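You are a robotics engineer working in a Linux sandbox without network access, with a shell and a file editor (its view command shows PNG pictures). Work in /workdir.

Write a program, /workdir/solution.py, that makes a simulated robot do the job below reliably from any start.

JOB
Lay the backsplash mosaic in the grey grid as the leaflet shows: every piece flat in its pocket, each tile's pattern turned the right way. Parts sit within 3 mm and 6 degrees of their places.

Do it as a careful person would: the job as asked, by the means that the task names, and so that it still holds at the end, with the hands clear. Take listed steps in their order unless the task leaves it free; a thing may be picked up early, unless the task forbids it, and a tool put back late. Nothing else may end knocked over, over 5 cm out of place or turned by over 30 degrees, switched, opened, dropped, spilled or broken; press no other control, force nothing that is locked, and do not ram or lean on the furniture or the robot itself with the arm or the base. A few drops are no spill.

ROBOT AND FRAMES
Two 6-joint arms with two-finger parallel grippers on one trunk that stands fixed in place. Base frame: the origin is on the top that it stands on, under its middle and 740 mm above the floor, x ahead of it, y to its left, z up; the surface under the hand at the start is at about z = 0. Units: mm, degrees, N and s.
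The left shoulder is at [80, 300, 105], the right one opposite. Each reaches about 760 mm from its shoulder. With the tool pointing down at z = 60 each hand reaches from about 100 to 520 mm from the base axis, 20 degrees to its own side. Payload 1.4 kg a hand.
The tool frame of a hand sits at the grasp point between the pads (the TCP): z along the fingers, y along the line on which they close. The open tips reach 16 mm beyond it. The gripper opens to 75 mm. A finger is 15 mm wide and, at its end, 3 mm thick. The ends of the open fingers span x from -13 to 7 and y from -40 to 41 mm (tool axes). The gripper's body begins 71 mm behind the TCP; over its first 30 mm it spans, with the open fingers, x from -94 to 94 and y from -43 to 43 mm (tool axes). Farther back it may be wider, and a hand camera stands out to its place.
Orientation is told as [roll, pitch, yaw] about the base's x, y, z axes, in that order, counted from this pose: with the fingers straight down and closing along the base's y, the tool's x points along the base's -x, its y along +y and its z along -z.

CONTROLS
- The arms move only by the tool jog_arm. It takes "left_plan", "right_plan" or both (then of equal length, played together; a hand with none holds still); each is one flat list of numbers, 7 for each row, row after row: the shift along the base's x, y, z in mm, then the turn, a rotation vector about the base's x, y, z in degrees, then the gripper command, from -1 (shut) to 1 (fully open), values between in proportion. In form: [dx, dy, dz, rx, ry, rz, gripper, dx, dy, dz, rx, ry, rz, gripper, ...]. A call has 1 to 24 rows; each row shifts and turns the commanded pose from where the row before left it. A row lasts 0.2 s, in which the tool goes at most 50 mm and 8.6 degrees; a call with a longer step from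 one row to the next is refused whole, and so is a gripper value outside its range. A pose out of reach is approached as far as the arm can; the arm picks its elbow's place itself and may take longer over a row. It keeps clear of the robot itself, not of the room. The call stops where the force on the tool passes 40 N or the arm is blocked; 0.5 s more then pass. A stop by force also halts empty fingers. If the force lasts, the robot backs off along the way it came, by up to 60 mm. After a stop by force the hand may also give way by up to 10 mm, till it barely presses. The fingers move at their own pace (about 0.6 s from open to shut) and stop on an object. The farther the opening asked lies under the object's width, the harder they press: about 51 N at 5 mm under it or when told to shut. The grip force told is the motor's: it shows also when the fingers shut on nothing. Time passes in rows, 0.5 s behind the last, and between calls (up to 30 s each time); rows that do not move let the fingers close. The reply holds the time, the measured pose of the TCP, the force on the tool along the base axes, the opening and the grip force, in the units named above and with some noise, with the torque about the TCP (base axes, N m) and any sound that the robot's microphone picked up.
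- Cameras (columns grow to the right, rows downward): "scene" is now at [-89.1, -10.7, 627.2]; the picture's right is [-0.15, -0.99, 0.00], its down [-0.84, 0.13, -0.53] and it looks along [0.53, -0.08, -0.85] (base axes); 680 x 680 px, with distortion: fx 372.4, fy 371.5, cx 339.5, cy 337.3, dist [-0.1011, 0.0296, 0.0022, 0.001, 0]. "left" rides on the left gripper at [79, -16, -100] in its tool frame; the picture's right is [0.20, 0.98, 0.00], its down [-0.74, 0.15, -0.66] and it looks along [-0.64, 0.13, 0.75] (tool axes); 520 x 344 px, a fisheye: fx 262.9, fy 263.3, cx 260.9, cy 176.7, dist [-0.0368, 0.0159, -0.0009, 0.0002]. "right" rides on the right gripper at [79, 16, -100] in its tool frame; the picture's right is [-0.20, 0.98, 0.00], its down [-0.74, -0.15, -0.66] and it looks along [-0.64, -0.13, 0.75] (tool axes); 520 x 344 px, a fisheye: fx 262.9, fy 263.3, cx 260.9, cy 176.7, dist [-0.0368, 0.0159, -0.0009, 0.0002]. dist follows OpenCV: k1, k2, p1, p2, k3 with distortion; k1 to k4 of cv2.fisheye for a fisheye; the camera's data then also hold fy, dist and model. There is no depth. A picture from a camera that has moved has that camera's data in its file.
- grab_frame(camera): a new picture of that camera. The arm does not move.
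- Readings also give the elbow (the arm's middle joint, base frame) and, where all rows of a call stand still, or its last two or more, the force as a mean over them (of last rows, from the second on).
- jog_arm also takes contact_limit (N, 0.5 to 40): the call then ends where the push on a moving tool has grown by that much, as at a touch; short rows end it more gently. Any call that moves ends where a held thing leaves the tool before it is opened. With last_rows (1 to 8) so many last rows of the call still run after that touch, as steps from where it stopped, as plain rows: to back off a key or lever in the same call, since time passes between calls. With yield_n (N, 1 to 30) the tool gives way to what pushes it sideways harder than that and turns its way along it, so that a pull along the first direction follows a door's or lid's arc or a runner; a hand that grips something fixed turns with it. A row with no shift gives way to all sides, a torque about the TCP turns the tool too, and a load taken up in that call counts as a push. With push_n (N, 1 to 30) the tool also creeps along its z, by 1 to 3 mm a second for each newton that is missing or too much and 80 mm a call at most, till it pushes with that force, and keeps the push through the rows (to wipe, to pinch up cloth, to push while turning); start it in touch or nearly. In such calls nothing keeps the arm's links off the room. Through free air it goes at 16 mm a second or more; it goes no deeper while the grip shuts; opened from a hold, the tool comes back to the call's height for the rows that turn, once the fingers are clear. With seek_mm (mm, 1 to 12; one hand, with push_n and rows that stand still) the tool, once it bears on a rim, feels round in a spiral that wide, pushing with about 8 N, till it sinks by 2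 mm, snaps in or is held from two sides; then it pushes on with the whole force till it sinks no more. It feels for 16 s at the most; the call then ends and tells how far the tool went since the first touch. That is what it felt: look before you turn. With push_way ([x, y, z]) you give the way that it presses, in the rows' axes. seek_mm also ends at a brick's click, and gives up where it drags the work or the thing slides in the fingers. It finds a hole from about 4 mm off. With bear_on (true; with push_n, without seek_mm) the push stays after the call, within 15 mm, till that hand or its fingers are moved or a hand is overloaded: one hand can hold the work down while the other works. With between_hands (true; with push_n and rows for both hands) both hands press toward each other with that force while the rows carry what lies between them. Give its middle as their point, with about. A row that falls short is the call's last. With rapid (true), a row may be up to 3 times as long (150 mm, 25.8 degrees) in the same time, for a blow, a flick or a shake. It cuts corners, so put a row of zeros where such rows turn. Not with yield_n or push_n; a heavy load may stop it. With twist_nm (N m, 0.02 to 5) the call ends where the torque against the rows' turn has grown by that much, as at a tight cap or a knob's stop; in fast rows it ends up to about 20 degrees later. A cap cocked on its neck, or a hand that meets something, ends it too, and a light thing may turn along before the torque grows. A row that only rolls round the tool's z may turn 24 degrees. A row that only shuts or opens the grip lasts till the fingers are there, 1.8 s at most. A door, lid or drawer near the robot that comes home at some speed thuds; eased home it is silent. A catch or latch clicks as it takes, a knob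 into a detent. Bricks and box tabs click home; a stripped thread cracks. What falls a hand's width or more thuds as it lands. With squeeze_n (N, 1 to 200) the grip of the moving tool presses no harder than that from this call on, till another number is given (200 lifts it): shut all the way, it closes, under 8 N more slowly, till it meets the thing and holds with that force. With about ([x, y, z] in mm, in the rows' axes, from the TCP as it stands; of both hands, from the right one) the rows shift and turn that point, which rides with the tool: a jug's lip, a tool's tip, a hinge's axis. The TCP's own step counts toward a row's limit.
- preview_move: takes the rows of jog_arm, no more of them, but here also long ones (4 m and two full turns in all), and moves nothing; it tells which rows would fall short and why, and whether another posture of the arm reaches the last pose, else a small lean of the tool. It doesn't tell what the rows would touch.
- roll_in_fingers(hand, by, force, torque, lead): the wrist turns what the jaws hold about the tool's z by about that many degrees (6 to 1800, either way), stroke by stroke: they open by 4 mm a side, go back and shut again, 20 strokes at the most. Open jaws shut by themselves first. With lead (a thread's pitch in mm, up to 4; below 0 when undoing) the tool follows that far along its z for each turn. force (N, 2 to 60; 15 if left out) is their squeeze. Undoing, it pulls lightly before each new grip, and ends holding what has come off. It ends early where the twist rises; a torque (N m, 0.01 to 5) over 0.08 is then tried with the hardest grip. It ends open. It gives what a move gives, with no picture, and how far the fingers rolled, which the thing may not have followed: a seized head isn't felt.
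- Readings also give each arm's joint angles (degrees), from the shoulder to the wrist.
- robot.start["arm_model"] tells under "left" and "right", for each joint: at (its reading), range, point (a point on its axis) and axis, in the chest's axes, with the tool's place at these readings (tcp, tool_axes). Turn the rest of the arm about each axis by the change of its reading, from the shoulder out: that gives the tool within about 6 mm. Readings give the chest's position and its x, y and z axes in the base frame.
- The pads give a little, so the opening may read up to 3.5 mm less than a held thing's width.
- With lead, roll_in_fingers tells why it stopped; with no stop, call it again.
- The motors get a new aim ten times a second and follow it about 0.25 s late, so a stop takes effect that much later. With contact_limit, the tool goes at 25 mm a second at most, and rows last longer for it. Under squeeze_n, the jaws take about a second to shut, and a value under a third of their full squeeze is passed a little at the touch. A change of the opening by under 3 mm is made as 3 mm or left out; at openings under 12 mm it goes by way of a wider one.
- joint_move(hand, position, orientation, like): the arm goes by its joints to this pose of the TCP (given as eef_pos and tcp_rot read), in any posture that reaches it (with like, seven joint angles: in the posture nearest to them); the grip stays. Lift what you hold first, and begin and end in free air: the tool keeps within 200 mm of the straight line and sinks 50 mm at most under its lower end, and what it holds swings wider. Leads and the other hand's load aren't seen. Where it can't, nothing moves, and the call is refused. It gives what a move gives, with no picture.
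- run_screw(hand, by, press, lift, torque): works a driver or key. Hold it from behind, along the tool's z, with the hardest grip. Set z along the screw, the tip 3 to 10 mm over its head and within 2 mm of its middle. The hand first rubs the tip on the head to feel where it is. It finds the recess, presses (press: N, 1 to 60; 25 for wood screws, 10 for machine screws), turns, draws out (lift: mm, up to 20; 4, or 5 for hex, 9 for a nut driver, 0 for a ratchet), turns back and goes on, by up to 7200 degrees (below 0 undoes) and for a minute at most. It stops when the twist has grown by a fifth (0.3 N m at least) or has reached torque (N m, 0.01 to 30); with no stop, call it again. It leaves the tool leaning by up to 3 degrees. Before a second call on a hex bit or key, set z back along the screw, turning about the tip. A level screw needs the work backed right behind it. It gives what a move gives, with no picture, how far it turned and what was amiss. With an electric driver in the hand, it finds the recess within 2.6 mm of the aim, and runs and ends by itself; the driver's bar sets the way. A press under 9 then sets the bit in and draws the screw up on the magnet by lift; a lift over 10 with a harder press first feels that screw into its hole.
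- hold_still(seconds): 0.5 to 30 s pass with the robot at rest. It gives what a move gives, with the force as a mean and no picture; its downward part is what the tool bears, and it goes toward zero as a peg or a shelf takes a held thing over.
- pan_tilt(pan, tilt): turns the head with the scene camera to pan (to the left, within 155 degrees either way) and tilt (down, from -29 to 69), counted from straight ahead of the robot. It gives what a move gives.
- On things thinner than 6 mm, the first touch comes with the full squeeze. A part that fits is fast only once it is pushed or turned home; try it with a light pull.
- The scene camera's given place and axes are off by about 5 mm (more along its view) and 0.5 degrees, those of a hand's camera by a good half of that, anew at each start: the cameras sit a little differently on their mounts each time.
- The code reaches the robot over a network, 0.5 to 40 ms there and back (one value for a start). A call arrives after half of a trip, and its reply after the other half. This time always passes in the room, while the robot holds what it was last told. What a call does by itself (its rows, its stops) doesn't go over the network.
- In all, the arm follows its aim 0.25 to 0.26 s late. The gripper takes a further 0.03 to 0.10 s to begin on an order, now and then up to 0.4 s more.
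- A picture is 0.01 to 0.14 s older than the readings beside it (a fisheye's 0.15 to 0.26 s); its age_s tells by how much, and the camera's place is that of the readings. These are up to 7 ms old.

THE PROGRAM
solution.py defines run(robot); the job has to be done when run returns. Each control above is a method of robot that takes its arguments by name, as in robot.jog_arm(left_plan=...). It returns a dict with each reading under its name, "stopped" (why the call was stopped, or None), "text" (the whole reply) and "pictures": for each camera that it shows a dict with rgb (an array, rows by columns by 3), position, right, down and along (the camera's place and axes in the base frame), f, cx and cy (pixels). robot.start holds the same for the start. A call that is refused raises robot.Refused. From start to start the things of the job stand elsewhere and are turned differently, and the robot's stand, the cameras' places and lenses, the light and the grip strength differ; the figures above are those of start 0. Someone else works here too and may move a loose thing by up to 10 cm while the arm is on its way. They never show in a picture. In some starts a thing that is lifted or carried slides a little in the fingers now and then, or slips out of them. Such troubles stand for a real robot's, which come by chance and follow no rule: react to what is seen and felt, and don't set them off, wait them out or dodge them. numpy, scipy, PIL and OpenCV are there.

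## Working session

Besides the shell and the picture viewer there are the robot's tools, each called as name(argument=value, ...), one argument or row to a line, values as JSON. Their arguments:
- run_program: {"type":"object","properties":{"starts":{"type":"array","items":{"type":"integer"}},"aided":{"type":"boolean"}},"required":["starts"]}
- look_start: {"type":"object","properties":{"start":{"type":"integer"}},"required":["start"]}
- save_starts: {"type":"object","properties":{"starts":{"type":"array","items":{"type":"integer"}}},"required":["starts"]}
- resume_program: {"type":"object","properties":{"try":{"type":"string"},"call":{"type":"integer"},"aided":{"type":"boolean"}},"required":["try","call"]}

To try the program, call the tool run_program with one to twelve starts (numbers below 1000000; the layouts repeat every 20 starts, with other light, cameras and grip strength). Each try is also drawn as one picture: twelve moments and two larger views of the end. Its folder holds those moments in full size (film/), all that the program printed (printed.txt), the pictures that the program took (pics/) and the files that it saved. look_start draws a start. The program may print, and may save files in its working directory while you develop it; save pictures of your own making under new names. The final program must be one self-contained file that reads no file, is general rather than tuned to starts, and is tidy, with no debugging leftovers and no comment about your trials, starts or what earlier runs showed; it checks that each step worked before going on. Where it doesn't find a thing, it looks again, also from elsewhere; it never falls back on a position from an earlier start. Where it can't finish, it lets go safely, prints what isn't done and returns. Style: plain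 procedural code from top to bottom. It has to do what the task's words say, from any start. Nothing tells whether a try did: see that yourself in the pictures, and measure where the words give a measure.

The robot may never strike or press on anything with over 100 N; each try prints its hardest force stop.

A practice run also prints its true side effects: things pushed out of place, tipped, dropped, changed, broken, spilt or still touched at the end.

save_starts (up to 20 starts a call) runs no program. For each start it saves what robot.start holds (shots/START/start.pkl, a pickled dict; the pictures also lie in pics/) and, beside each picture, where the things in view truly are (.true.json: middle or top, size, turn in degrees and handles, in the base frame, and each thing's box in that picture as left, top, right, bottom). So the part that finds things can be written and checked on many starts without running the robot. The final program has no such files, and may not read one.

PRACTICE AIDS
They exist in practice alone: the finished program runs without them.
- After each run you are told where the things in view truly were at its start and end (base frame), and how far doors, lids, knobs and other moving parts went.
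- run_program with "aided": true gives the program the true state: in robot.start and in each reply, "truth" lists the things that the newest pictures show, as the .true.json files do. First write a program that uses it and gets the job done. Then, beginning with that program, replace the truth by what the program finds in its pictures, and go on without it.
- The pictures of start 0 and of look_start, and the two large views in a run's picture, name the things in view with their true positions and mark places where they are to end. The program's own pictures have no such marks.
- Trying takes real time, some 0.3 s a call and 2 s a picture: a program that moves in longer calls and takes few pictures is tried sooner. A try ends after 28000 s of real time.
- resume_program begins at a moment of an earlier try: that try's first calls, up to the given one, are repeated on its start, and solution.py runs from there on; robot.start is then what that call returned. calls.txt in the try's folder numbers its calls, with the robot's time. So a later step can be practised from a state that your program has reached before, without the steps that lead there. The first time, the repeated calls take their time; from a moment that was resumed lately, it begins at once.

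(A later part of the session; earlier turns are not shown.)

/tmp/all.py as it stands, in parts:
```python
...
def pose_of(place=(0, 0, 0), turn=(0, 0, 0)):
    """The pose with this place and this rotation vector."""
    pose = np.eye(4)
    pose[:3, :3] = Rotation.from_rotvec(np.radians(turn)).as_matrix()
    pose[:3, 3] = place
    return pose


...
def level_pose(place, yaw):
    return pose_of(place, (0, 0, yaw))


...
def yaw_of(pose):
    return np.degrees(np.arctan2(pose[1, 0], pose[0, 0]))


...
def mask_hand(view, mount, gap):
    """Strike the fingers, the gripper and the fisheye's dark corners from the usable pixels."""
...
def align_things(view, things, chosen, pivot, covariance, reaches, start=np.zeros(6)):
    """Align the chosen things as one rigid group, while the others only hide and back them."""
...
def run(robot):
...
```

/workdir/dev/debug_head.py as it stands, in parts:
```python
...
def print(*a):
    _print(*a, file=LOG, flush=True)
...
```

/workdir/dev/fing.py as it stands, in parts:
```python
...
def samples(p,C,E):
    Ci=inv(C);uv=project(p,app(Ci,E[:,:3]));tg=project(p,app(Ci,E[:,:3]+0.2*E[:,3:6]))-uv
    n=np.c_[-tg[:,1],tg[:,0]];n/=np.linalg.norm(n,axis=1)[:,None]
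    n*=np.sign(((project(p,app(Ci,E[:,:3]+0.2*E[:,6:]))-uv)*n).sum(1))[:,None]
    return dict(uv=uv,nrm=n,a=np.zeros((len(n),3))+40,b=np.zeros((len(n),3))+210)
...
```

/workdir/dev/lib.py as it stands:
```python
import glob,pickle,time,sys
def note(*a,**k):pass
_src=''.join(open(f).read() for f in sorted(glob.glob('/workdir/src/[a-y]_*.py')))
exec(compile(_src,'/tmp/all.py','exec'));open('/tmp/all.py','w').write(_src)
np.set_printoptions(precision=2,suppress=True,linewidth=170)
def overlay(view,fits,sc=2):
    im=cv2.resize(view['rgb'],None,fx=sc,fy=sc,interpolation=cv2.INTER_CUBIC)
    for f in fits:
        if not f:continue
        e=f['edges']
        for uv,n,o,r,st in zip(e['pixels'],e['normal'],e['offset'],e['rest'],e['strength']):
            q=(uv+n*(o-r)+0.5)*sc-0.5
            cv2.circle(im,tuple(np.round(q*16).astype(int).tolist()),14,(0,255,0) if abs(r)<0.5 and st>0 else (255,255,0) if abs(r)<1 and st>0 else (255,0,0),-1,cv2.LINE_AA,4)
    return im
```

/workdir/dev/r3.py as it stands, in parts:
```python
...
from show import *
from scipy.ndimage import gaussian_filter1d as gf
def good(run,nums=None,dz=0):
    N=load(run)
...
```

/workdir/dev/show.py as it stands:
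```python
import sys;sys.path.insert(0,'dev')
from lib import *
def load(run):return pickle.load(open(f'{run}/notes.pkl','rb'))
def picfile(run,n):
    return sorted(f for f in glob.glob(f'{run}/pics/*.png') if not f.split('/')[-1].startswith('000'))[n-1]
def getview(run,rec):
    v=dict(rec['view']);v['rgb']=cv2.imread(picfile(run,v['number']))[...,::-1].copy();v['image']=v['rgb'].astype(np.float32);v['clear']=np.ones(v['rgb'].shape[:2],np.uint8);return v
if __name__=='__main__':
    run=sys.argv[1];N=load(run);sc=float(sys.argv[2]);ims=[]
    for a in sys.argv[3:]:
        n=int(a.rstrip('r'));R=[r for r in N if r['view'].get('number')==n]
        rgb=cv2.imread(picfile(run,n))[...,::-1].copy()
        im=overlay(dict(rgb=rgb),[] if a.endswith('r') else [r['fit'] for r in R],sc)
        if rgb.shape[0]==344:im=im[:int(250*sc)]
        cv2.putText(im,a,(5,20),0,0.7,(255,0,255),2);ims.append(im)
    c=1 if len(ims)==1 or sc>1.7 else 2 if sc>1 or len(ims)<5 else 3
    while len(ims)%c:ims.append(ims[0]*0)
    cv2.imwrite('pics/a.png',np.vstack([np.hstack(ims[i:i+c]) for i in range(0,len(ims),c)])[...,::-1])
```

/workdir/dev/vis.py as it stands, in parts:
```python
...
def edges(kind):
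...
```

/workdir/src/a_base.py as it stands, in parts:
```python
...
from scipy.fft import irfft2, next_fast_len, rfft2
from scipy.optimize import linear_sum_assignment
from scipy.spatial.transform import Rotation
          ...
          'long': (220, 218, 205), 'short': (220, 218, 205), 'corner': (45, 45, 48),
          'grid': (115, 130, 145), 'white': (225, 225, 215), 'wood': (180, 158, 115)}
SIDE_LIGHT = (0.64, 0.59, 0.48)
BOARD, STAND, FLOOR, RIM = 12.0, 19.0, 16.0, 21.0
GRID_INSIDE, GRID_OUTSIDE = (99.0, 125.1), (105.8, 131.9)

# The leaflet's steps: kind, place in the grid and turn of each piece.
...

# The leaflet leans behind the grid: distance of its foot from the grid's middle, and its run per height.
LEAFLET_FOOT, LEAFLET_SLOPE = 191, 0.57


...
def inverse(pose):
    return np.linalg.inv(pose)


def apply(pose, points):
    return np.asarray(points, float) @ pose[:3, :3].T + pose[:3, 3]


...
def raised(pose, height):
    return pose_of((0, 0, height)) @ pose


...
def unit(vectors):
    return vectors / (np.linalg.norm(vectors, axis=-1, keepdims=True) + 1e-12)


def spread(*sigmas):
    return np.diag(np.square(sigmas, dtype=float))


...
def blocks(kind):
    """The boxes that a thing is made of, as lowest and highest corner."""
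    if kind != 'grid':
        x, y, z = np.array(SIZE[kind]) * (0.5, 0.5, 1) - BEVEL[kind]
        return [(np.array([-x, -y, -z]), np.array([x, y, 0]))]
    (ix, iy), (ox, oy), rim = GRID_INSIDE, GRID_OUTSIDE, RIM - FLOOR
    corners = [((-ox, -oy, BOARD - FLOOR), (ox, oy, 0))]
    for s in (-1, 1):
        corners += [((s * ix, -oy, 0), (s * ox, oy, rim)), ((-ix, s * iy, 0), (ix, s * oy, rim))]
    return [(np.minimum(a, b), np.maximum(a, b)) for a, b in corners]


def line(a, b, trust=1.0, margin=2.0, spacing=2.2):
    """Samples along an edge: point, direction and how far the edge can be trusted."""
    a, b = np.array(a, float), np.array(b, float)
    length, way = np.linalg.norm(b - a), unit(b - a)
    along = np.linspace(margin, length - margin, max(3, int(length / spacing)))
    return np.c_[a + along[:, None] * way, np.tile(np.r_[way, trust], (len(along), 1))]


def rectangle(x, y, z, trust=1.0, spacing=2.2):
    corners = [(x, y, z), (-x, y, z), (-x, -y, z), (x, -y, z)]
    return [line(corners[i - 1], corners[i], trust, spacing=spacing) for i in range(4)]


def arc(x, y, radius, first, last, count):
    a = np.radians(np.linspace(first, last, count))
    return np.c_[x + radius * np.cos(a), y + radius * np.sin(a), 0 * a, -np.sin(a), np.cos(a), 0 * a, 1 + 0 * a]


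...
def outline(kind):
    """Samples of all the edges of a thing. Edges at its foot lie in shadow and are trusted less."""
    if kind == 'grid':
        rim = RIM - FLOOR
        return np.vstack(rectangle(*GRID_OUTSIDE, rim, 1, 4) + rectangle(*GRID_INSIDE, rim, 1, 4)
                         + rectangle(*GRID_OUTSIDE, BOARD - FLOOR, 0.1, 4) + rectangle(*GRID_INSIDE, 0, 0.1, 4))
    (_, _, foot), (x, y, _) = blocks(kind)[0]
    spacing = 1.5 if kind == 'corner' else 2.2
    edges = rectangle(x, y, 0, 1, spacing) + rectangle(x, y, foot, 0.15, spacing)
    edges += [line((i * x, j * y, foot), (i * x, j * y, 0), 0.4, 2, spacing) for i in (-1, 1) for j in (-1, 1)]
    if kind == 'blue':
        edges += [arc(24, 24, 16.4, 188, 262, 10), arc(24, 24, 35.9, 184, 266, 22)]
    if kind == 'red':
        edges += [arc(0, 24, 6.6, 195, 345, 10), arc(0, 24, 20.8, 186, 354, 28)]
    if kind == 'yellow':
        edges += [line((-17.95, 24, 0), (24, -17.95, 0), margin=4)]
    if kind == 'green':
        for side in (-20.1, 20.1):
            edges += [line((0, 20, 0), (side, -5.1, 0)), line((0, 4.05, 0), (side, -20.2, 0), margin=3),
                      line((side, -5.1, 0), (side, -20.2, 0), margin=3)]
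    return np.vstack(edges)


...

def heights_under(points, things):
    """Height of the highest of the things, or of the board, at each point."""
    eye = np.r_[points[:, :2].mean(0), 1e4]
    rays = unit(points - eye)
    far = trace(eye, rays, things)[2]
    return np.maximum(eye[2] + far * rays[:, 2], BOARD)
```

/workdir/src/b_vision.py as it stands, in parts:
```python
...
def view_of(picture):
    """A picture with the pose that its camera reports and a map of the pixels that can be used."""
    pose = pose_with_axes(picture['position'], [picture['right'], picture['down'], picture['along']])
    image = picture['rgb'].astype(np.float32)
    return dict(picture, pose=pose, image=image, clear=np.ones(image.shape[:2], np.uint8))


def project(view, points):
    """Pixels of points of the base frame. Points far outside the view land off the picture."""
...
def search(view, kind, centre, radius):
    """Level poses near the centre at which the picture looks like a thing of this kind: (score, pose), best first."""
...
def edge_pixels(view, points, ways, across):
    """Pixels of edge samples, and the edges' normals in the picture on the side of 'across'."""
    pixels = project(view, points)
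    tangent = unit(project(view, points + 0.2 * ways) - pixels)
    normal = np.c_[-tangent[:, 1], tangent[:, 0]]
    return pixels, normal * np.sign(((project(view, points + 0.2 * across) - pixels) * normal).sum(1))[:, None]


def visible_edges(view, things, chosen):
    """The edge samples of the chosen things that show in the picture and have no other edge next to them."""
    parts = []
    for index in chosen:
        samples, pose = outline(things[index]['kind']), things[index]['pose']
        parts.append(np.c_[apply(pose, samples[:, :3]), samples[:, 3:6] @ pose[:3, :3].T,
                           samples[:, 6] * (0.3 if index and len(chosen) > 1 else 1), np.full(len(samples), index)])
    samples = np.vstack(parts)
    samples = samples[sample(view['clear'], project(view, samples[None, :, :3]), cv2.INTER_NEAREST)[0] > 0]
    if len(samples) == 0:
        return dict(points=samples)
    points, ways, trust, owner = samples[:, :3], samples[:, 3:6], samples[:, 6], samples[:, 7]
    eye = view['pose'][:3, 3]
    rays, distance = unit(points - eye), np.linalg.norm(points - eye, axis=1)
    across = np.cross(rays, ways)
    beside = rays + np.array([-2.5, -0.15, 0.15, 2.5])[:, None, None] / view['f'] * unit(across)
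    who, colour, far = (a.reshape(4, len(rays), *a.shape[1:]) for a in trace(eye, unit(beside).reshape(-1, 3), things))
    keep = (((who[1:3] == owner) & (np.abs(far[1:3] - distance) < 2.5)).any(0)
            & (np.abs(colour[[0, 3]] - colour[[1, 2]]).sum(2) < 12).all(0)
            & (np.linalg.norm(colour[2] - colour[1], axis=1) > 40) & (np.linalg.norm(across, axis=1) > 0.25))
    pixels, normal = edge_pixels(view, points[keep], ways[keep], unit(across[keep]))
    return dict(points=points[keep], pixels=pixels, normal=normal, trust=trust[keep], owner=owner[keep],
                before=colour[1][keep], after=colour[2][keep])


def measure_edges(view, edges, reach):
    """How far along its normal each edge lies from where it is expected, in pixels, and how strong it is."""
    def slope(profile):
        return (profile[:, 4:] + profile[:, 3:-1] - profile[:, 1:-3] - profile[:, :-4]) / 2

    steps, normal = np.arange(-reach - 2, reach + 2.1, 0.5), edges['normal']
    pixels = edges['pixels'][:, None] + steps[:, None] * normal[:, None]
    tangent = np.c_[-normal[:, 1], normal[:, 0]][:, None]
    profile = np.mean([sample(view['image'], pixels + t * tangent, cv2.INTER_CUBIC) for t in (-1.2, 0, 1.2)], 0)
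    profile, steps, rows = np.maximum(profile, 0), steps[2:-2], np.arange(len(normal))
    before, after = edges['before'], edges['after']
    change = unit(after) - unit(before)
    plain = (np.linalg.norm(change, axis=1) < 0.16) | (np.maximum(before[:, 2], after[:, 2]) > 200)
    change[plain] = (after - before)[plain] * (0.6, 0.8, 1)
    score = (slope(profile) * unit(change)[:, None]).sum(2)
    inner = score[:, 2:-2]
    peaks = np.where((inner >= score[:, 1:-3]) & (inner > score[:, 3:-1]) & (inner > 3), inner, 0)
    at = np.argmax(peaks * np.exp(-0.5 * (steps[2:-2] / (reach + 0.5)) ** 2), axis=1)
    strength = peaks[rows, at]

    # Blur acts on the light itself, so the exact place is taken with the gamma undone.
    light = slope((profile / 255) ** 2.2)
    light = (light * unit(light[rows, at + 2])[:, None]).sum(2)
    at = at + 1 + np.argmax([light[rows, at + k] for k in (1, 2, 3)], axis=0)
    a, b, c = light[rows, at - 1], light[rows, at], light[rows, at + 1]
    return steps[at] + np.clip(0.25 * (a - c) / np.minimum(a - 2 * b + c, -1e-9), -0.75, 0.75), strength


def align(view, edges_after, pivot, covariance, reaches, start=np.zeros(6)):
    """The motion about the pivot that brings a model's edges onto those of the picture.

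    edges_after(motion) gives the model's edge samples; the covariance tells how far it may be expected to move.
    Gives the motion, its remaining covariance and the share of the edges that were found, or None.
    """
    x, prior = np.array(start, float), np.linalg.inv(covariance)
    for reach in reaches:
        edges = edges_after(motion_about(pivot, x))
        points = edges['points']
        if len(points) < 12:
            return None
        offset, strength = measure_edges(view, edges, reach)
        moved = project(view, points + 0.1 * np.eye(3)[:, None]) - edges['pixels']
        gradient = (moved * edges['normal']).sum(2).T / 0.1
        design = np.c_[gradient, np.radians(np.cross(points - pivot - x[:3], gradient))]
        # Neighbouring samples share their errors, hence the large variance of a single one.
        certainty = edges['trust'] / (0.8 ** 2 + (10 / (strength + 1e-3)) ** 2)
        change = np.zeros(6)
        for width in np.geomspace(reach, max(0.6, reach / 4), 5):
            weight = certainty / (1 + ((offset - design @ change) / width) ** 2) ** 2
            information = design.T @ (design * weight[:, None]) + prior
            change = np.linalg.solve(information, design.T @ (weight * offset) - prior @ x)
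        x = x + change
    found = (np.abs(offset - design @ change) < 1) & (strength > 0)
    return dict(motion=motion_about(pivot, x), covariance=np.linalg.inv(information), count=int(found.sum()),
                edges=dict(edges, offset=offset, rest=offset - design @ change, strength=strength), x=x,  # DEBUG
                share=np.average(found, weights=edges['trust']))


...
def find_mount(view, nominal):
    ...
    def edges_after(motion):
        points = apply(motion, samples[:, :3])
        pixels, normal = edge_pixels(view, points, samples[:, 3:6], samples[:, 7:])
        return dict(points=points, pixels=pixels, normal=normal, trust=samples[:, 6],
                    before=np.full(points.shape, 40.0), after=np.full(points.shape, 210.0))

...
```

View /workdir/pics/a.png

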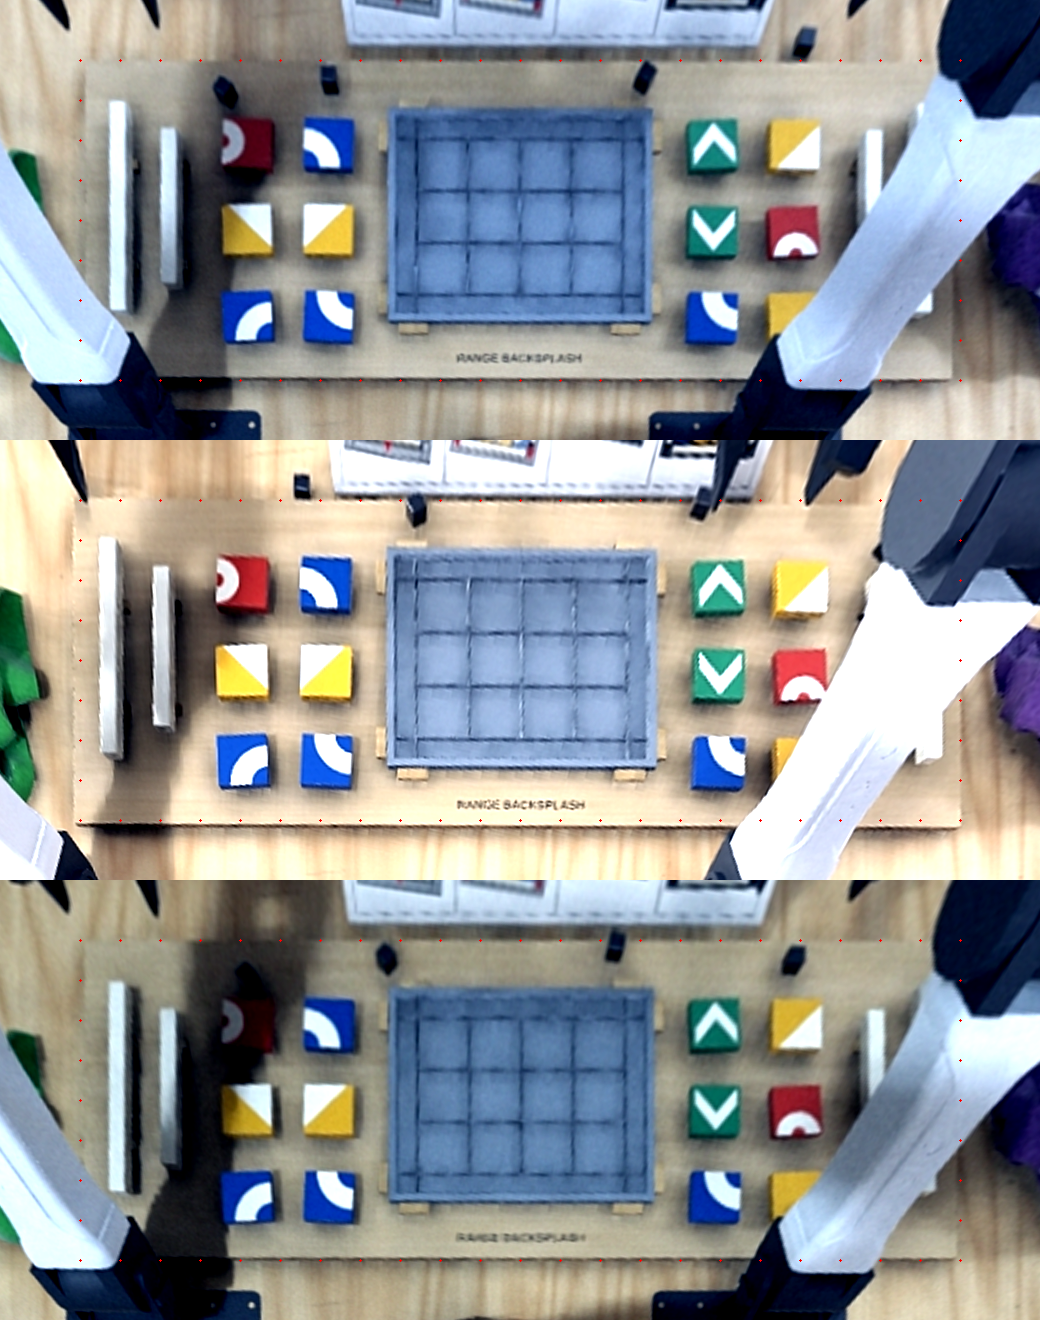

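```bash
cd /workdir && cp -r src src_v1 && python3 - <<'E'
import re
def sub(path,pairs):
    s=open(path).read()
    for a,b in pairs:
        assert s.count(a)==1,(path,a,s.count(a))
        s=s.replace(a,b)
    open(path,'w').write(s)
sub('src/a_base.py',[
("from scipy.optimize","from scipy.ndimage import gaussian_filter1d\nfrom scipy.optimize"),
("""'grid': (115, 130, 145), 'white': (225, 225, 215), 'wood': (180, 158, 115)}""",
 """'grid': (115, 130, 145), 'leaflet': (185, 190, 198), 'white': (225, 225, 215), 'wood': (180, 158, 115)}"""),
("""GRID_INSIDE, GRID_OUTSIDE = (99.0, 125.1), (105.8, 131.9)
""","""GRID_INSIDE, GRID_OUTSIDE, BOARD_OUTSIDE = (99.0, 125.1), (105.8, 131.9), (160, 435)
RIBS_X, RIBS_Y = (-78, -26, 26, 78), (-104, -52, 0, 52, 104)
LEAFLET, LEAFLET_TILT = (150, 208), 60
"""),
("""# The leaflet leans behind the grid: distance of its foot from the grid's middle, and its run per height.
LEAFLET_FOOT, LEAFLET_SLOPE = 191, 0.57
""","""# Heights: of the hand over a piece while it looks, and of a carried piece's underside.
HOVER, CARRY = 45, 47
"""),
("""    if kind != 'grid':
        x, y, z =""","""    if kind == 'leaflet':
        return [(-np.r_[LEAFLET, 0.5], np.r_[LEAFLET, 0])]
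    if kind != 'grid':
        x, y, z ="""),
('''def line(a, b, trust=1.0, margin=2.0, spacing=2.2):
    """Samples along an edge: point, direction and how far the edge can be trusted."""''',
'''def line(a, b, trust=1.0, margin=2.0, spacing=2.2, rib=False):
    """Samples along an edge: point, direction, how far it can be trusted, and whether it is a rib's dark flank."""'''),
("np.r_[way, trust]","np.r_[way, trust, rib]"),
("0 * a, 1 + 0 * a]","0 * a, 1 + 0 * a, 0 * a]"),
("""        return np.vstack(rectangle(*GRID_OUTSIDE, rim, 1, 4) + rectangle(*GRID_INSIDE, rim, 1, 4)
                         + rectangle(*GRID_OUTSIDE, BOARD - FLOOR, 0.1, 4) + rectangle(*GRID_INSIDE, 0, 0.1, 4))
""","""        edges = rectangle(*GRID_OUTSIDE, rim, 1, 4) + rectangle(*GRID_INSIDE, rim, 0.9, 4)
        edges += rectangle(*GRID_OUTSIDE, BOARD - FLOOR, 0.1, 4)
        for s in (-1, 1):
            edges += [line((x + RIBD * s, -104 * s, RIBZ), (x + RIBD * s, 104 * s, RIBZ), 0.4, 5, 6, True) for x in RIBS_X]
            edges += [line((78 * s, y + RIBD * s, RIBZ), (-78 * s, y + RIBD * s, RIBZ), 0.4, 5, 6, True) for y in RIBS_Y]
        return np.vstack(edges)
    if kind == 'leaflet':
        return np.vstack(rectangle(*LEAFLET, 0, 1, 8))
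"""),
("def rectangle(","RIBD, RIBZ = 1.05, 1.85\ndef rectangle("),
('''def heights_under(points, things):
    """Height of the highest of the things, or of the board, at each point."""''',
'''def heights_under(points, things):
    """Height of the highest of the things, or else of the board or the table, at each point."""'''),
("""    return np.maximum(eye[2] + far * rays[:, 2], BOARD)
""","""    on_board = (np.abs(apply(inverse(things[0]['pose']), points)[:, :2]) < BOARD_OUTSIDE).all(1)
    return np.maximum(eye[2] + far * rays[:, 2], BOARD * on_board)
"""),
])
sub('src/b_vision.py',[
("""samples[:, 6] * (0.3 if index and len(chosen) > 1 else 1), np.full(len(samples), index)])""",
 """samples[:, 6] * (0.3 if index and len(chosen) > 1 else 1), samples[:, 7],
                           np.full(len(samples), index)])"""),
("""    points, ways, trust, owner = samples[:, :3], samples[:, 3:6], samples[:, 6], samples[:, 7]
""","""    points, ways, trust, rib, owner = samples[:, :3], samples[:, 3:6], samples[:, 6], samples[:, 7] > 0, samples[:, 8]
"""),
("""    pixels, normal = edge_pixels(view, points[keep]""","""    keep = np.where(rib, (who == owner).all(0) & (across[:, 2] < 0.25 * rays[:, 2]), keep)
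    pixels, normal = edge_pixels(view, points[keep]"""),
("""trust=trust[keep], owner=owner[keep],
""","""trust=trust[keep], rib=rib[keep],
                owner=owner[keep],  # DEBUG
"""),
("""    change[plain] = (after - before)[plain] * (0.6, 0.8, 1)
""","""    change[plain] = (after - before)[plain] * (0.6, 0.8, 1)
    # A dark line is a rising edge of the profile's slope.
    rib = edges['rib']
    profile[rib], change[rib] = np.maximum(128 + 5 * gaussian_filter1d(profile[rib], 2.5, axis=1, order=1), 0), 1
"""),
("""        points = edges['points']
        if len(points) < 12:
            return None
""","""        points = edges['points']
        if len(points) < 12:
            return None
        # From afar, only the clearest edges can be told from their neighbours.
        trust = edges['trust'] * (edges['trust'] == 1 if reach > 6 else 1)
"""),
("certainty = edges['trust'] /","certainty = trust /"),
("samples[:, 7:])","samples[:, 8:])"),
("trust=samples[:, 6],\n","trust=samples[:, 6], rib=samples[:, 7] > 0,\n"),
])
E
cat > dev/r6.py <<'E'
import sys;sys.path.insert(0,'dev')
from r3 import *
for run,nums,dz in(('runs/008_start0',range(9,15),0),('runs/006_start0',range(3,15),2.5),('runs/008_start2',(10,11),0)):
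    out=[];S=[]
    for v,G,sh in good(run,nums,dz):
        e=visible_edges(v,[dict(kind='grid',pose=G)],[0]);o,st=measure_edges(v,e,3);eye=v['pose'][:3,3];P=e['points'];S.append(round(sh,2))
        g=((project(v,P+0.1*np.eye(3)[:,None])-e['pixels'])*e['normal']).sum(2).T/0.1
        h=unit(g[:,:2]);sg=np.sign(((eye-P)[:,:2]*h).sum(1));tan=np.abs(g[:,2])/np.linalg.norm(g[:,:2],axis=1)
        out.append(np.c_[tan,sg*o/np.linalg.norm(g[:,:2],axis=1),o,st,e['rib'],e['trust']])
    a=np.vstack(out);print(run,S);o=a[a[:,4]>0]
    for lo,hi in((.2,.45),(.45,.7),(.7,1),(1,1.5),(1.5,3)):
        m=(o[:,0]>=lo)&(o[:,0]<hi)
        if m.sum():print(lo,m.sum(),'mm',np.median(o[m,1]).round(2),'mad',(1.48*np.median(np.abs(o[m,1]-np.median(o[m,1])))).round(2),'px>1',np.mean(np.abs(o[m,2])>1).round(2),'st',np.percentile(o[m,3],(10,50)).round(1))
    for t in(1,0.9,0.1):
        m=np.isclose(a[:,5],t);print('  trust',t,m.sum(),np.median(a[m,1]).round(2),np.mean(np.abs(a[m,2])>1).round(2),np.percentile(a[m,3],(10,50)).round(1))
E
python3 dev/r6.py
```

```text
runs/008_start0 [np.float64(1.0), np.float64(0.98), np.float64(1.0), np.float64(0.97), np.float64(0.99), np.float64(1.0)]
0.2 242 mm 0.03 mad 0.21 px>1 0.05 st [17.1 40.5]
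0.45 339 mm 0.02 mad 0.19 px>1 0.06 st [26.4 50.2]
0.7 204 mm 0.27 mad 0.19 px>1 0.01 st [38.1 55.2]
1 101 mm 0.3 mad 0.21 px>1 0.02 st [37.8 68.9]
1.5 37 mm 0.26 mad 0.26 px>1 0.0 st [ 78.7 115.9]
  trust 1 782 -0.01 0.0 [18.2 21.3]
  trust 0.9 600 -0.04 0.01 [24.7 50.6]
  trust 0.1 24 -0.18 0.08 [11.6 12.5]
runs/006_start0 [np.float64(0.99), np.float64(0.99), np.float64(0.99), np.float64(0.97), np.float64(0.99), np.float64(0.98), np.float64(1.0), np.float64(0.99), np.float64(1.0), np.float64(0.97), np.float64(0.98), np.float64(0.99)]
0.2 429 mm 0.03 mad 0.19 px>1 0.07 st [16.6 37.1]
0.45 615 mm 0.01 mad 0.23 px>1 0.07 st [17.7 40.3]
0.7 373 mm 0.23 mad 0.22 px>1 0.03 st [24.5 43.2]
1 195 mm 0.17 mad 0.24 px>1 0.01 st [33.2 50.2]
1.5 77 mm 0.13 mad 0.36 px>1 0.01 st [44.1 65.8]
  trust 1 1528 0.01 0.0 [12.9 18.6]
  trust 0.9 1145 -0.03 0.01 [18.2 37.9]
  trust 0.1 77 -0.47 0.19 [ 7.5 10.2]
runs/008_start2 [np.float64(0.99), np.float64(0.99)]
0.2 103 mm -0.01 mad 0.25 px>1 0.02 st [22.4 46. ]
0.45 100 mm 0.04 mad 0.11 px>1 0.01 st [27.8 59.6]
0.7 72 mm 0.16 mad 0.17 px>1 0.01 st [35.8 58.2]
1 51 mm 0.18 mad 0.15 px>1 0.0 st [65.9 84.3]
1.5 20 mm -0.08 mad 0.24 px>1 0.0 st [ 83.8 103.4]
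  trust 1 292 -0.01 0.0 [14.7 16.3]
  trust 0.9 148 -0.02 0.01 [23.7 49.3]
  trust 0.1 24 -0.46 0.46 [6.7 8.6]
```

```bash
cd /workdir && sed -i 's/^RIBD, RIBZ = 1.05, 1.85$//; s/RIBD \* s/s/g; s/RIBZ/1.65/g' src/a_base.py && python3 - <<'E'
s=open('/workdir/src/a_base.py').read().replace('\n\n\n\ndef rectangle','\n\n\ndef rectangle');open('/workdir/src/a_base.py','w').write(s)
E
cat > dev/r7.py <<'E'
import sys;sys.path.insert(0,'dev')
from show import *
rng=np.random.default_rng(0);tot=[]
for run,dz in(('runs/008_start0',0),('runs/006_start0',2.5),('runs/008_start2',0)):
    N=load(run)
    for n in range(3,15):
        r=[r for r in N if r['tag']=='grid' and r['view']['number']==n][0]
        v=getview(run,r);G=raised(r['things'][0]['pose'],dz);mask_hand(v,r['arm']['mount'],75);th=[dict(kind='grid',pose=G)]
        tcp=(v['pose']@inverse(r['arm']['mount']))[:3,3];C=spread(15,15,15,4,4,4);R=(40,30,20,10,6,3,2)
        fs=[align_things(v,th,[0],tcp,C,R,x*rng.normal(size=6)*[15,15,15,3,3,3]) for x in(0,1,1,1,1,1)]
        b=max((f for f in fs if f),key=lambda f:f['share'])
        v['pose']=inverse(b['motion'])@v['pose'];tcp=(v['pose']@inverse(r['arm']['mount']))[:3,3];t=time.time()
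        fs=[align_things(v,th,[0],tcp,C,R,rng.normal(size=6)*[12,12,12,3,3,3]) for x in range(12)]
        ok=[bool(f) and np.abs(f['x']).max()<1.5 for f in fs]
        print(run[-10:],n,round(b['share'],2),b['x'].round(0),sum(ok),'worst false',max([round(f['share'],2) for f,o in zip(fs,ok) if f and not o],default=0),round((time.time()-t)/12,2))
E
python3 dev/r7.py
```

```text
008_start0 3 0.99 [-10. -14.   3.  -3.  -1.  -1.] 12 worst false 0 0.07
008_start0 4 1.0 [-17. -12.  15.   0.  -1.  -0.] 11 worst false 0.54 0.06
008_start0 5 0.99 [ 4.  0.  1. -0. -0.  0.] 0 worst false 0.46 0.07
008_start0 6 0.98 [-13.  -8.  14.  -1.  -1.  -0.] 10 worst false 0.61 0.05
008_start0 7 0.99 [-14.  -7.  15.  -0.  -0.  -1.] 11 worst false 0.33 0.07
008_start0 8 0.98 [-7. -5.  2.  2.  0.  1.] 11 worst false 0.34 0.05
008_start0 9 1.0 [-3. -6. -1. -1. -0.  1.] 12 worst false 0 0.08
008_start0 10 0.98 [ 0.  1.  0. -0.  0. -0.] 11 worst false 0.57 0.07
008_start0 11 1.0 [ 0. -1. -1.  0. -0. -0.] 6 worst false 0.74 0.09
008_start0 12 0.97 [-1.  1.  0. -0. -0.  0.] 10 worst false 0.42 0.06
008_start0 13 0.99 [-2.  0.  0.  0.  0.  0.] 12 worst false 0 0.08
008_start0 14 1.0 [ 0. -0. -0.  0.  0.  0.] 12 worst false 0 0.06
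006_start0 3 0.99 [-11. -13.   3.  -3.  -1.  -1.] 11 worst false 0.47 0.07
006_start0 4 0.99 [-1. -2.  1.  0. -0. -0.] 11 worst false 0.61 0.06
006_start0 5 0.71 [ 1. 34. -0. -0. -0.  0.] 0 worst false 0.99 0.07
006_start0 6 0.97 [-1.  2. -0. -0. -0. -0.] 11 worst false 0.6 0.05
006_start0 7 0.99 [-2. -0.  0.  0.  0. -0.] 9 worst false 0.62 0.06
006_start0 8 0.98 [-1.  1.  0. -0.  0.  0.] 12 worst false 0 0.05
006_start0 9 1.0 [-4. -5. -1. -1. -0.  1.] 12 worst false 0 0.07
006_start0 10 0.99 [-0.  2. -0. -0.  0.  0.] 12 worst false 0 0.07
006_start0 11 1.0 [ 1. -2. -1. -0. -0. -0.] 5 worst false 0.78 0.07
006_start0 12 0.98 [-0.  1.  0.  0. -0.  0.] 12 worst false 0 0.06
006_start0 13 0.98 [-1.  0.  0.  0.  0.  0.] 12 worst false 0 0.07
006_start0 14 0.99 [ 0. -2.  0.  0. -0. -0.] 12 worst false 0 0.06
008_start2 3 0.86 [-1.  5. -3.  2.  3. -2.] 11 worst false 0.47 0.07
008_start2 4 0.87 [-45.  -3.  10.   1.   3.   1.] 11 worst false 0.7 0.06
008_start2 5 0.5 [-50. -89.   4.   8.   1.   6.] 0 worst false 0.86 0.07
008_start2 6 0.94 [-46.  -7.   7.  -0.   2.   0.] 10 worst false 0.58 0.05
008_start2 7 0.62 [-19.  -1.  10.   1.   6.   0.] 3 worst false 0.91 0.07
008_start2 8 0.99 [-45.   1.   9.   2.   3.   1.] 12 worst false 0 0.06
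008_start2 9 0.83 [-9. -5.  2.  3. -1. -6.] 12 worst false 0 0.07
008_start2 10 0.99 [-5. -5.  3. -1. -0. -0.] 9 worst false 0.61 0.08
008_start2 11 0.99 [-3.  1.  1.  0.  0.  0.] 5 worst false 0.78 0.07
008_start2 12 0.81 [-3. -1.  3.  0. -0. -0.] 10 worst false 0.27 0.06
008_start2 13 0.82 [-4. -1.  2.  0.  0.  0.] 12 worst false 0 0.07
008_start2 14 0.77 [-4. -4.  0.  0.  1.  0.] 10 worst false 0.65 0.06
```

```bash
cd /workdir && cat > dev/r8.py <<'E'
import sys;sys.path.insert(0,'dev')
from show import *
rng=np.random.default_rng(0);ims=[]
run='runs/008_start2';N=load(run)
for n in (3,7,12,14):
        r=[r for r in N if r['tag']=='grid' and r['view']['number']==n][0]
        v=getview(run,r);G=r['things'][0]['pose'];mask_hand(v,r['arm']['mount'],75);th=[dict(kind='grid',pose=G)]
        tcp=(v['pose']@inverse(r['arm']['mount']))[:3,3];C=spread(15,15,15,4,4,4);R=(40,30,20,10,6,3,2)
        fs=[align_things(v,th,[0],tcp,C,R,x*rng.normal(size=6)*[15,15,15,3,3,3]) for x in[0]+[1]*15]
        b=max((f for f in fs if f),key=lambda f:f['share']);ims.append(overlay(v,[b],1.5)[:380]);print(b['share'])
cv2.imwrite('pics/a.png',np.vstack([np.hstack(ims[:2]),np.hstack(ims[2:])])[...,::-1])
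E
python3 dev/r8.py
```

```text
0.8639833448993754
0.9100074682598953
0.8117008911274699
0.7713963963963965
```

View /workdir/pics/a.png

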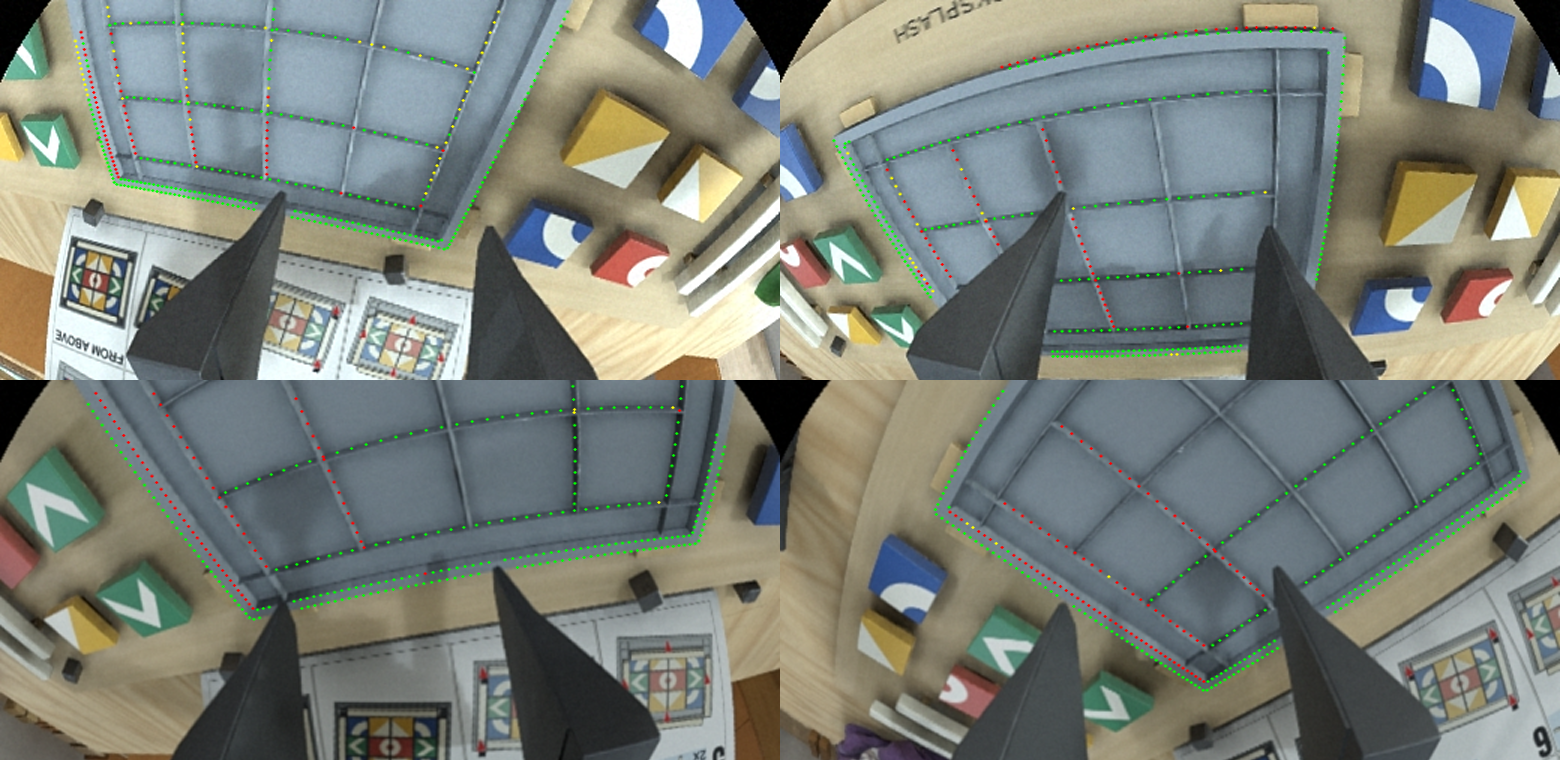

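```bash
cd /workdir && cat > dev/sub.py <<'E'
def sub(path,pairs):
    s=open(path).read()
    for a,b in pairs:
        assert s.count(a)==1,(path,a,s.count(a))
        s=s.replace(a,b)
    open(path,'w').write(s)
E
python3 - <<'E'
import sys;sys.path.insert(0,'dev')
from sub import sub
sub('src/b_vision.py',[
("""                before=colour[1][keep], after=colour[2][keep])""","""                before=colour[1][keep], after=colour[2][keep], inner=(who[1] == who[2])[keep])"""),
("""    plain = (np.linalg.norm(change, axis=1) < 0.16) | (np.maximum(before[:, 2], after[:, 2]) > 200)
""","""    same_hue = np.linalg.norm(change, axis=1) < 0.16
    plain = same_hue | (np.maximum(before[:, 2], after[:, 2]) > 200)
"""),
("""    inner = score[:, 2:-2]
    peaks = np.where((inner >= score[:, 1:-3]) & (inner > score[:, 3:-1]) & (inner > 3), inner, 0)
""","""    # Which of a thing's own faces is the brighter depends on the light.
    crease = same_hue & edges['inner'] & ~rib
    score[crease] = np.maximum(score[crease], -0.7 * score[crease])
    middle = score[:, 2:-2]
    peaks = np.where((middle >= score[:, 1:-3]) & (middle > score[:, 3:-1]) & (middle > 3), middle, 0)
"""),
("""trust=samples[:, 6], rib=samples[:, 7] > 0,
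""","""trust=samples[:, 6], rib=never, inner=never,
"""),
("""    samples = np.vstack(parts)

    def edges_after""","""    samples = np.vstack(parts)
    never = np.zeros(len(samples), bool)

    def edges_after"""),
])
E
python3 dev/r7.py | awk '{print $1,$2,$3,$(NF-4),$(NF-1)}' | paste - - - 
cat > dev/r9.py <<'E'
import sys;sys.path.insert(0,'dev')
from lib import *
import json
ims=[]
for s in range(20):
    st=pickle.load(open(f'shots/{s}/start.pkl','rb'));v=view_of(st['pictures']['scene'])
    sc,G=search(v,'grid',np.array([300,0,FLOOR]),300)[0]
    f=align_things(v,[dict(kind='grid',pose=G)],[0],G[:3,3],spread(8,8,8,.3,.3,3),(5,3,2,2));G=f['motion']@G
    al=v['pose'][:3,2];G0=G
    G=level_pose(G[:3,3]+al*(FLOOR-G[2,3])/al[2],yaw_of(G));v['pose']=G@inverse(G0)@v['pose']
    best=None
    for y in(-80,-40,0,40):
        L=G@pose_of((170,y,-FLOOR),(0,-LEAFLET_TILT,0))@pose_of((LEAFLET[0],0,0))
        g=align_things(v,[dict(kind='leaflet',pose=L)],[0],L[:3,3],spread(20,30,.1,.1,.1,2),(14,8,4,3,2))
        if g and(best is None or g['share']>best[0]['share']):best=g,g['motion']@L
    g,L=best
    print(s,round(f['share'],2),G0[:3,3].round(1),G[:2,3].round(1),'leaf',round(g['share'],2),apply(inverse(G)@L,(-LEAFLET[0],0,0)).round(0),g['x'][5].round(1))
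    if s in(0,2,4,14,16,17):ims.append(overlay(v,[g,f],1.5)[120:620,200:800])
cv2.imwrite('pics/a.png',np.vstack([np.hstack(ims[:3]),np.hstack(ims[3:])])[...,::-1])
E
python3 dev/r9.py
```

```text
008_start0 3 0.99 12 0	008_start0 4 1.0 11 0.55	008_start0 5 0.99 0 0.5
008_start0 6 0.86 0 0.99	008_start0 7 0.99 11 0.59	008_start0 8 0.98 11 0.28
008_start0 9 1.0 12 0	008_start0 10 0.98 11 0.59	008_start0 11 1.0 6 0.7
008_start0 12 0.97 10 0.46	008_start0 13 0.99 12 0	008_start0 14 1.0 12 0
006_start0 3 0.99 11 0.48	006_start0 4 0.99 11 0.51	006_start0 5 0.71 0 0.99
006_start0 6 0.97 11 0.64	006_start0 7 0.99 9 0.55	006_start0 8 0.98 12 0
006_start0 9 1.0 12 0	006_start0 10 0.99 12 0	006_start0 11 1.0 5 0.77
006_start0 12 0.98 12 0	006_start0 13 0.98 12 0	006_start0 14 0.99 12 0
008_start2 3 0.91 11 0.53	008_start2 4 0.87 11 0.7	008_start2 5 0.53 0 0.91
008_start2 6 0.96 10 0.62	008_start2 7 0.62 3 0.91	008_start2 8 0.99 12 0
008_start2 9 0.92 12 0	008_start2 10 0.99 9 0.62	008_start2 11 0.99 6 0.77
008_start2 12 0.9 10 0.64	008_start2 13 0.87 12 0	008_start2 14 0.87 10 0.65
0 1.0 [296.7 -61.5   8.1] [291.7 -60.8] leaf 0.52 [188. -32. -16.] -0.1
1 0.92 [ 279.4 -161.9   16.7] [ 279.9 -162.1] leaf 0.77 [189. -13. -16.] -0.5
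2 0.96 [ 336.7 -103.4   21.6] [ 340.9 -104.3] leaf 0.51 [179. -22. -16.] -0.4
3 0.88 [ 285.6 -118.9   12.2] [ 283.5 -118.3] leaf 0.72 [178. -23. -16.] 0.1
4 0.96 [ 287.  -164.6   22.4] [ 290.4 -165.8] leaf 0.51 [181.  -7. -16.] -0.3
5 0.97 [ 330.  -120.4   15.3] [ 329.5 -120.3] leaf 0.81 [183.  -9. -16.] 0.9
6 0.95 [ 287.3 -114.4   18.7] [ 288.4 -114.7] leaf 0.54 [178. -22. -16.] -0.3
7 0.97 [ 284.2 -116.    12.5] [ 282.4 -115.6] leaf 0.56 [181. -40. -16.] -0.4
8 1.0 [ 326.5 -111.9   14.2] [ 325.6 -111.6] leaf 0.77 [177. -23. -16.] -0.1
9 1.0 [290.7 -65.4  19.4] [293.1 -65.7] leaf 0.67 [179. -22. -16.] 0.1
10 0.97 [ 332.1 -117.    15.4] [ 331.7 -117. ] leaf 0.74 [180. -22. -16.] -0.2
11 0.97 [ 290.8 -166.9   10.1] [ 287.1 -165.6] leaf 0.63 [182.  -9. -16.] 0.8
12 0.93 [ 334.3 -106.3    9.7] [ 330.3 -105.4] leaf 0.8 [179. -22. -16.] -0.4
13 0.97 [283.6 -58.   12.8] [280.9 -57.7] leaf 0.8 [188. -33. -16.] -0.4
14 0.99 [ 280.3 -106.8    6.8] [ 276.3 -105.8] leaf 0.76 [182. -39. -16.] 0.3
15 0.96 [ 334.6 -115.    24.4] [ 341.7 -116.5] leaf 0.57 [180. -22. -16.] 0.2
16 0.97 [ 342.4 -118.9   18.5] [ 344.2 -119.3] leaf 0.49 [185. -96. -16.] 0.7
17 0.97 [ 333.7 -111.2   13.2] [ 331.3 -110.7] leaf 0.8 [185. -15. -16.] 0.1
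18 0.99 [ 338.8 -121.6   13.3] [ 337.6 -121.3] leaf 0.57 [189. -26. -16.] 1.7
19 0.9 [ 288.  -162.3   18.7] [ 290.  -162.9] leaf 0.52 [189.   1. -16.] -1.0
```

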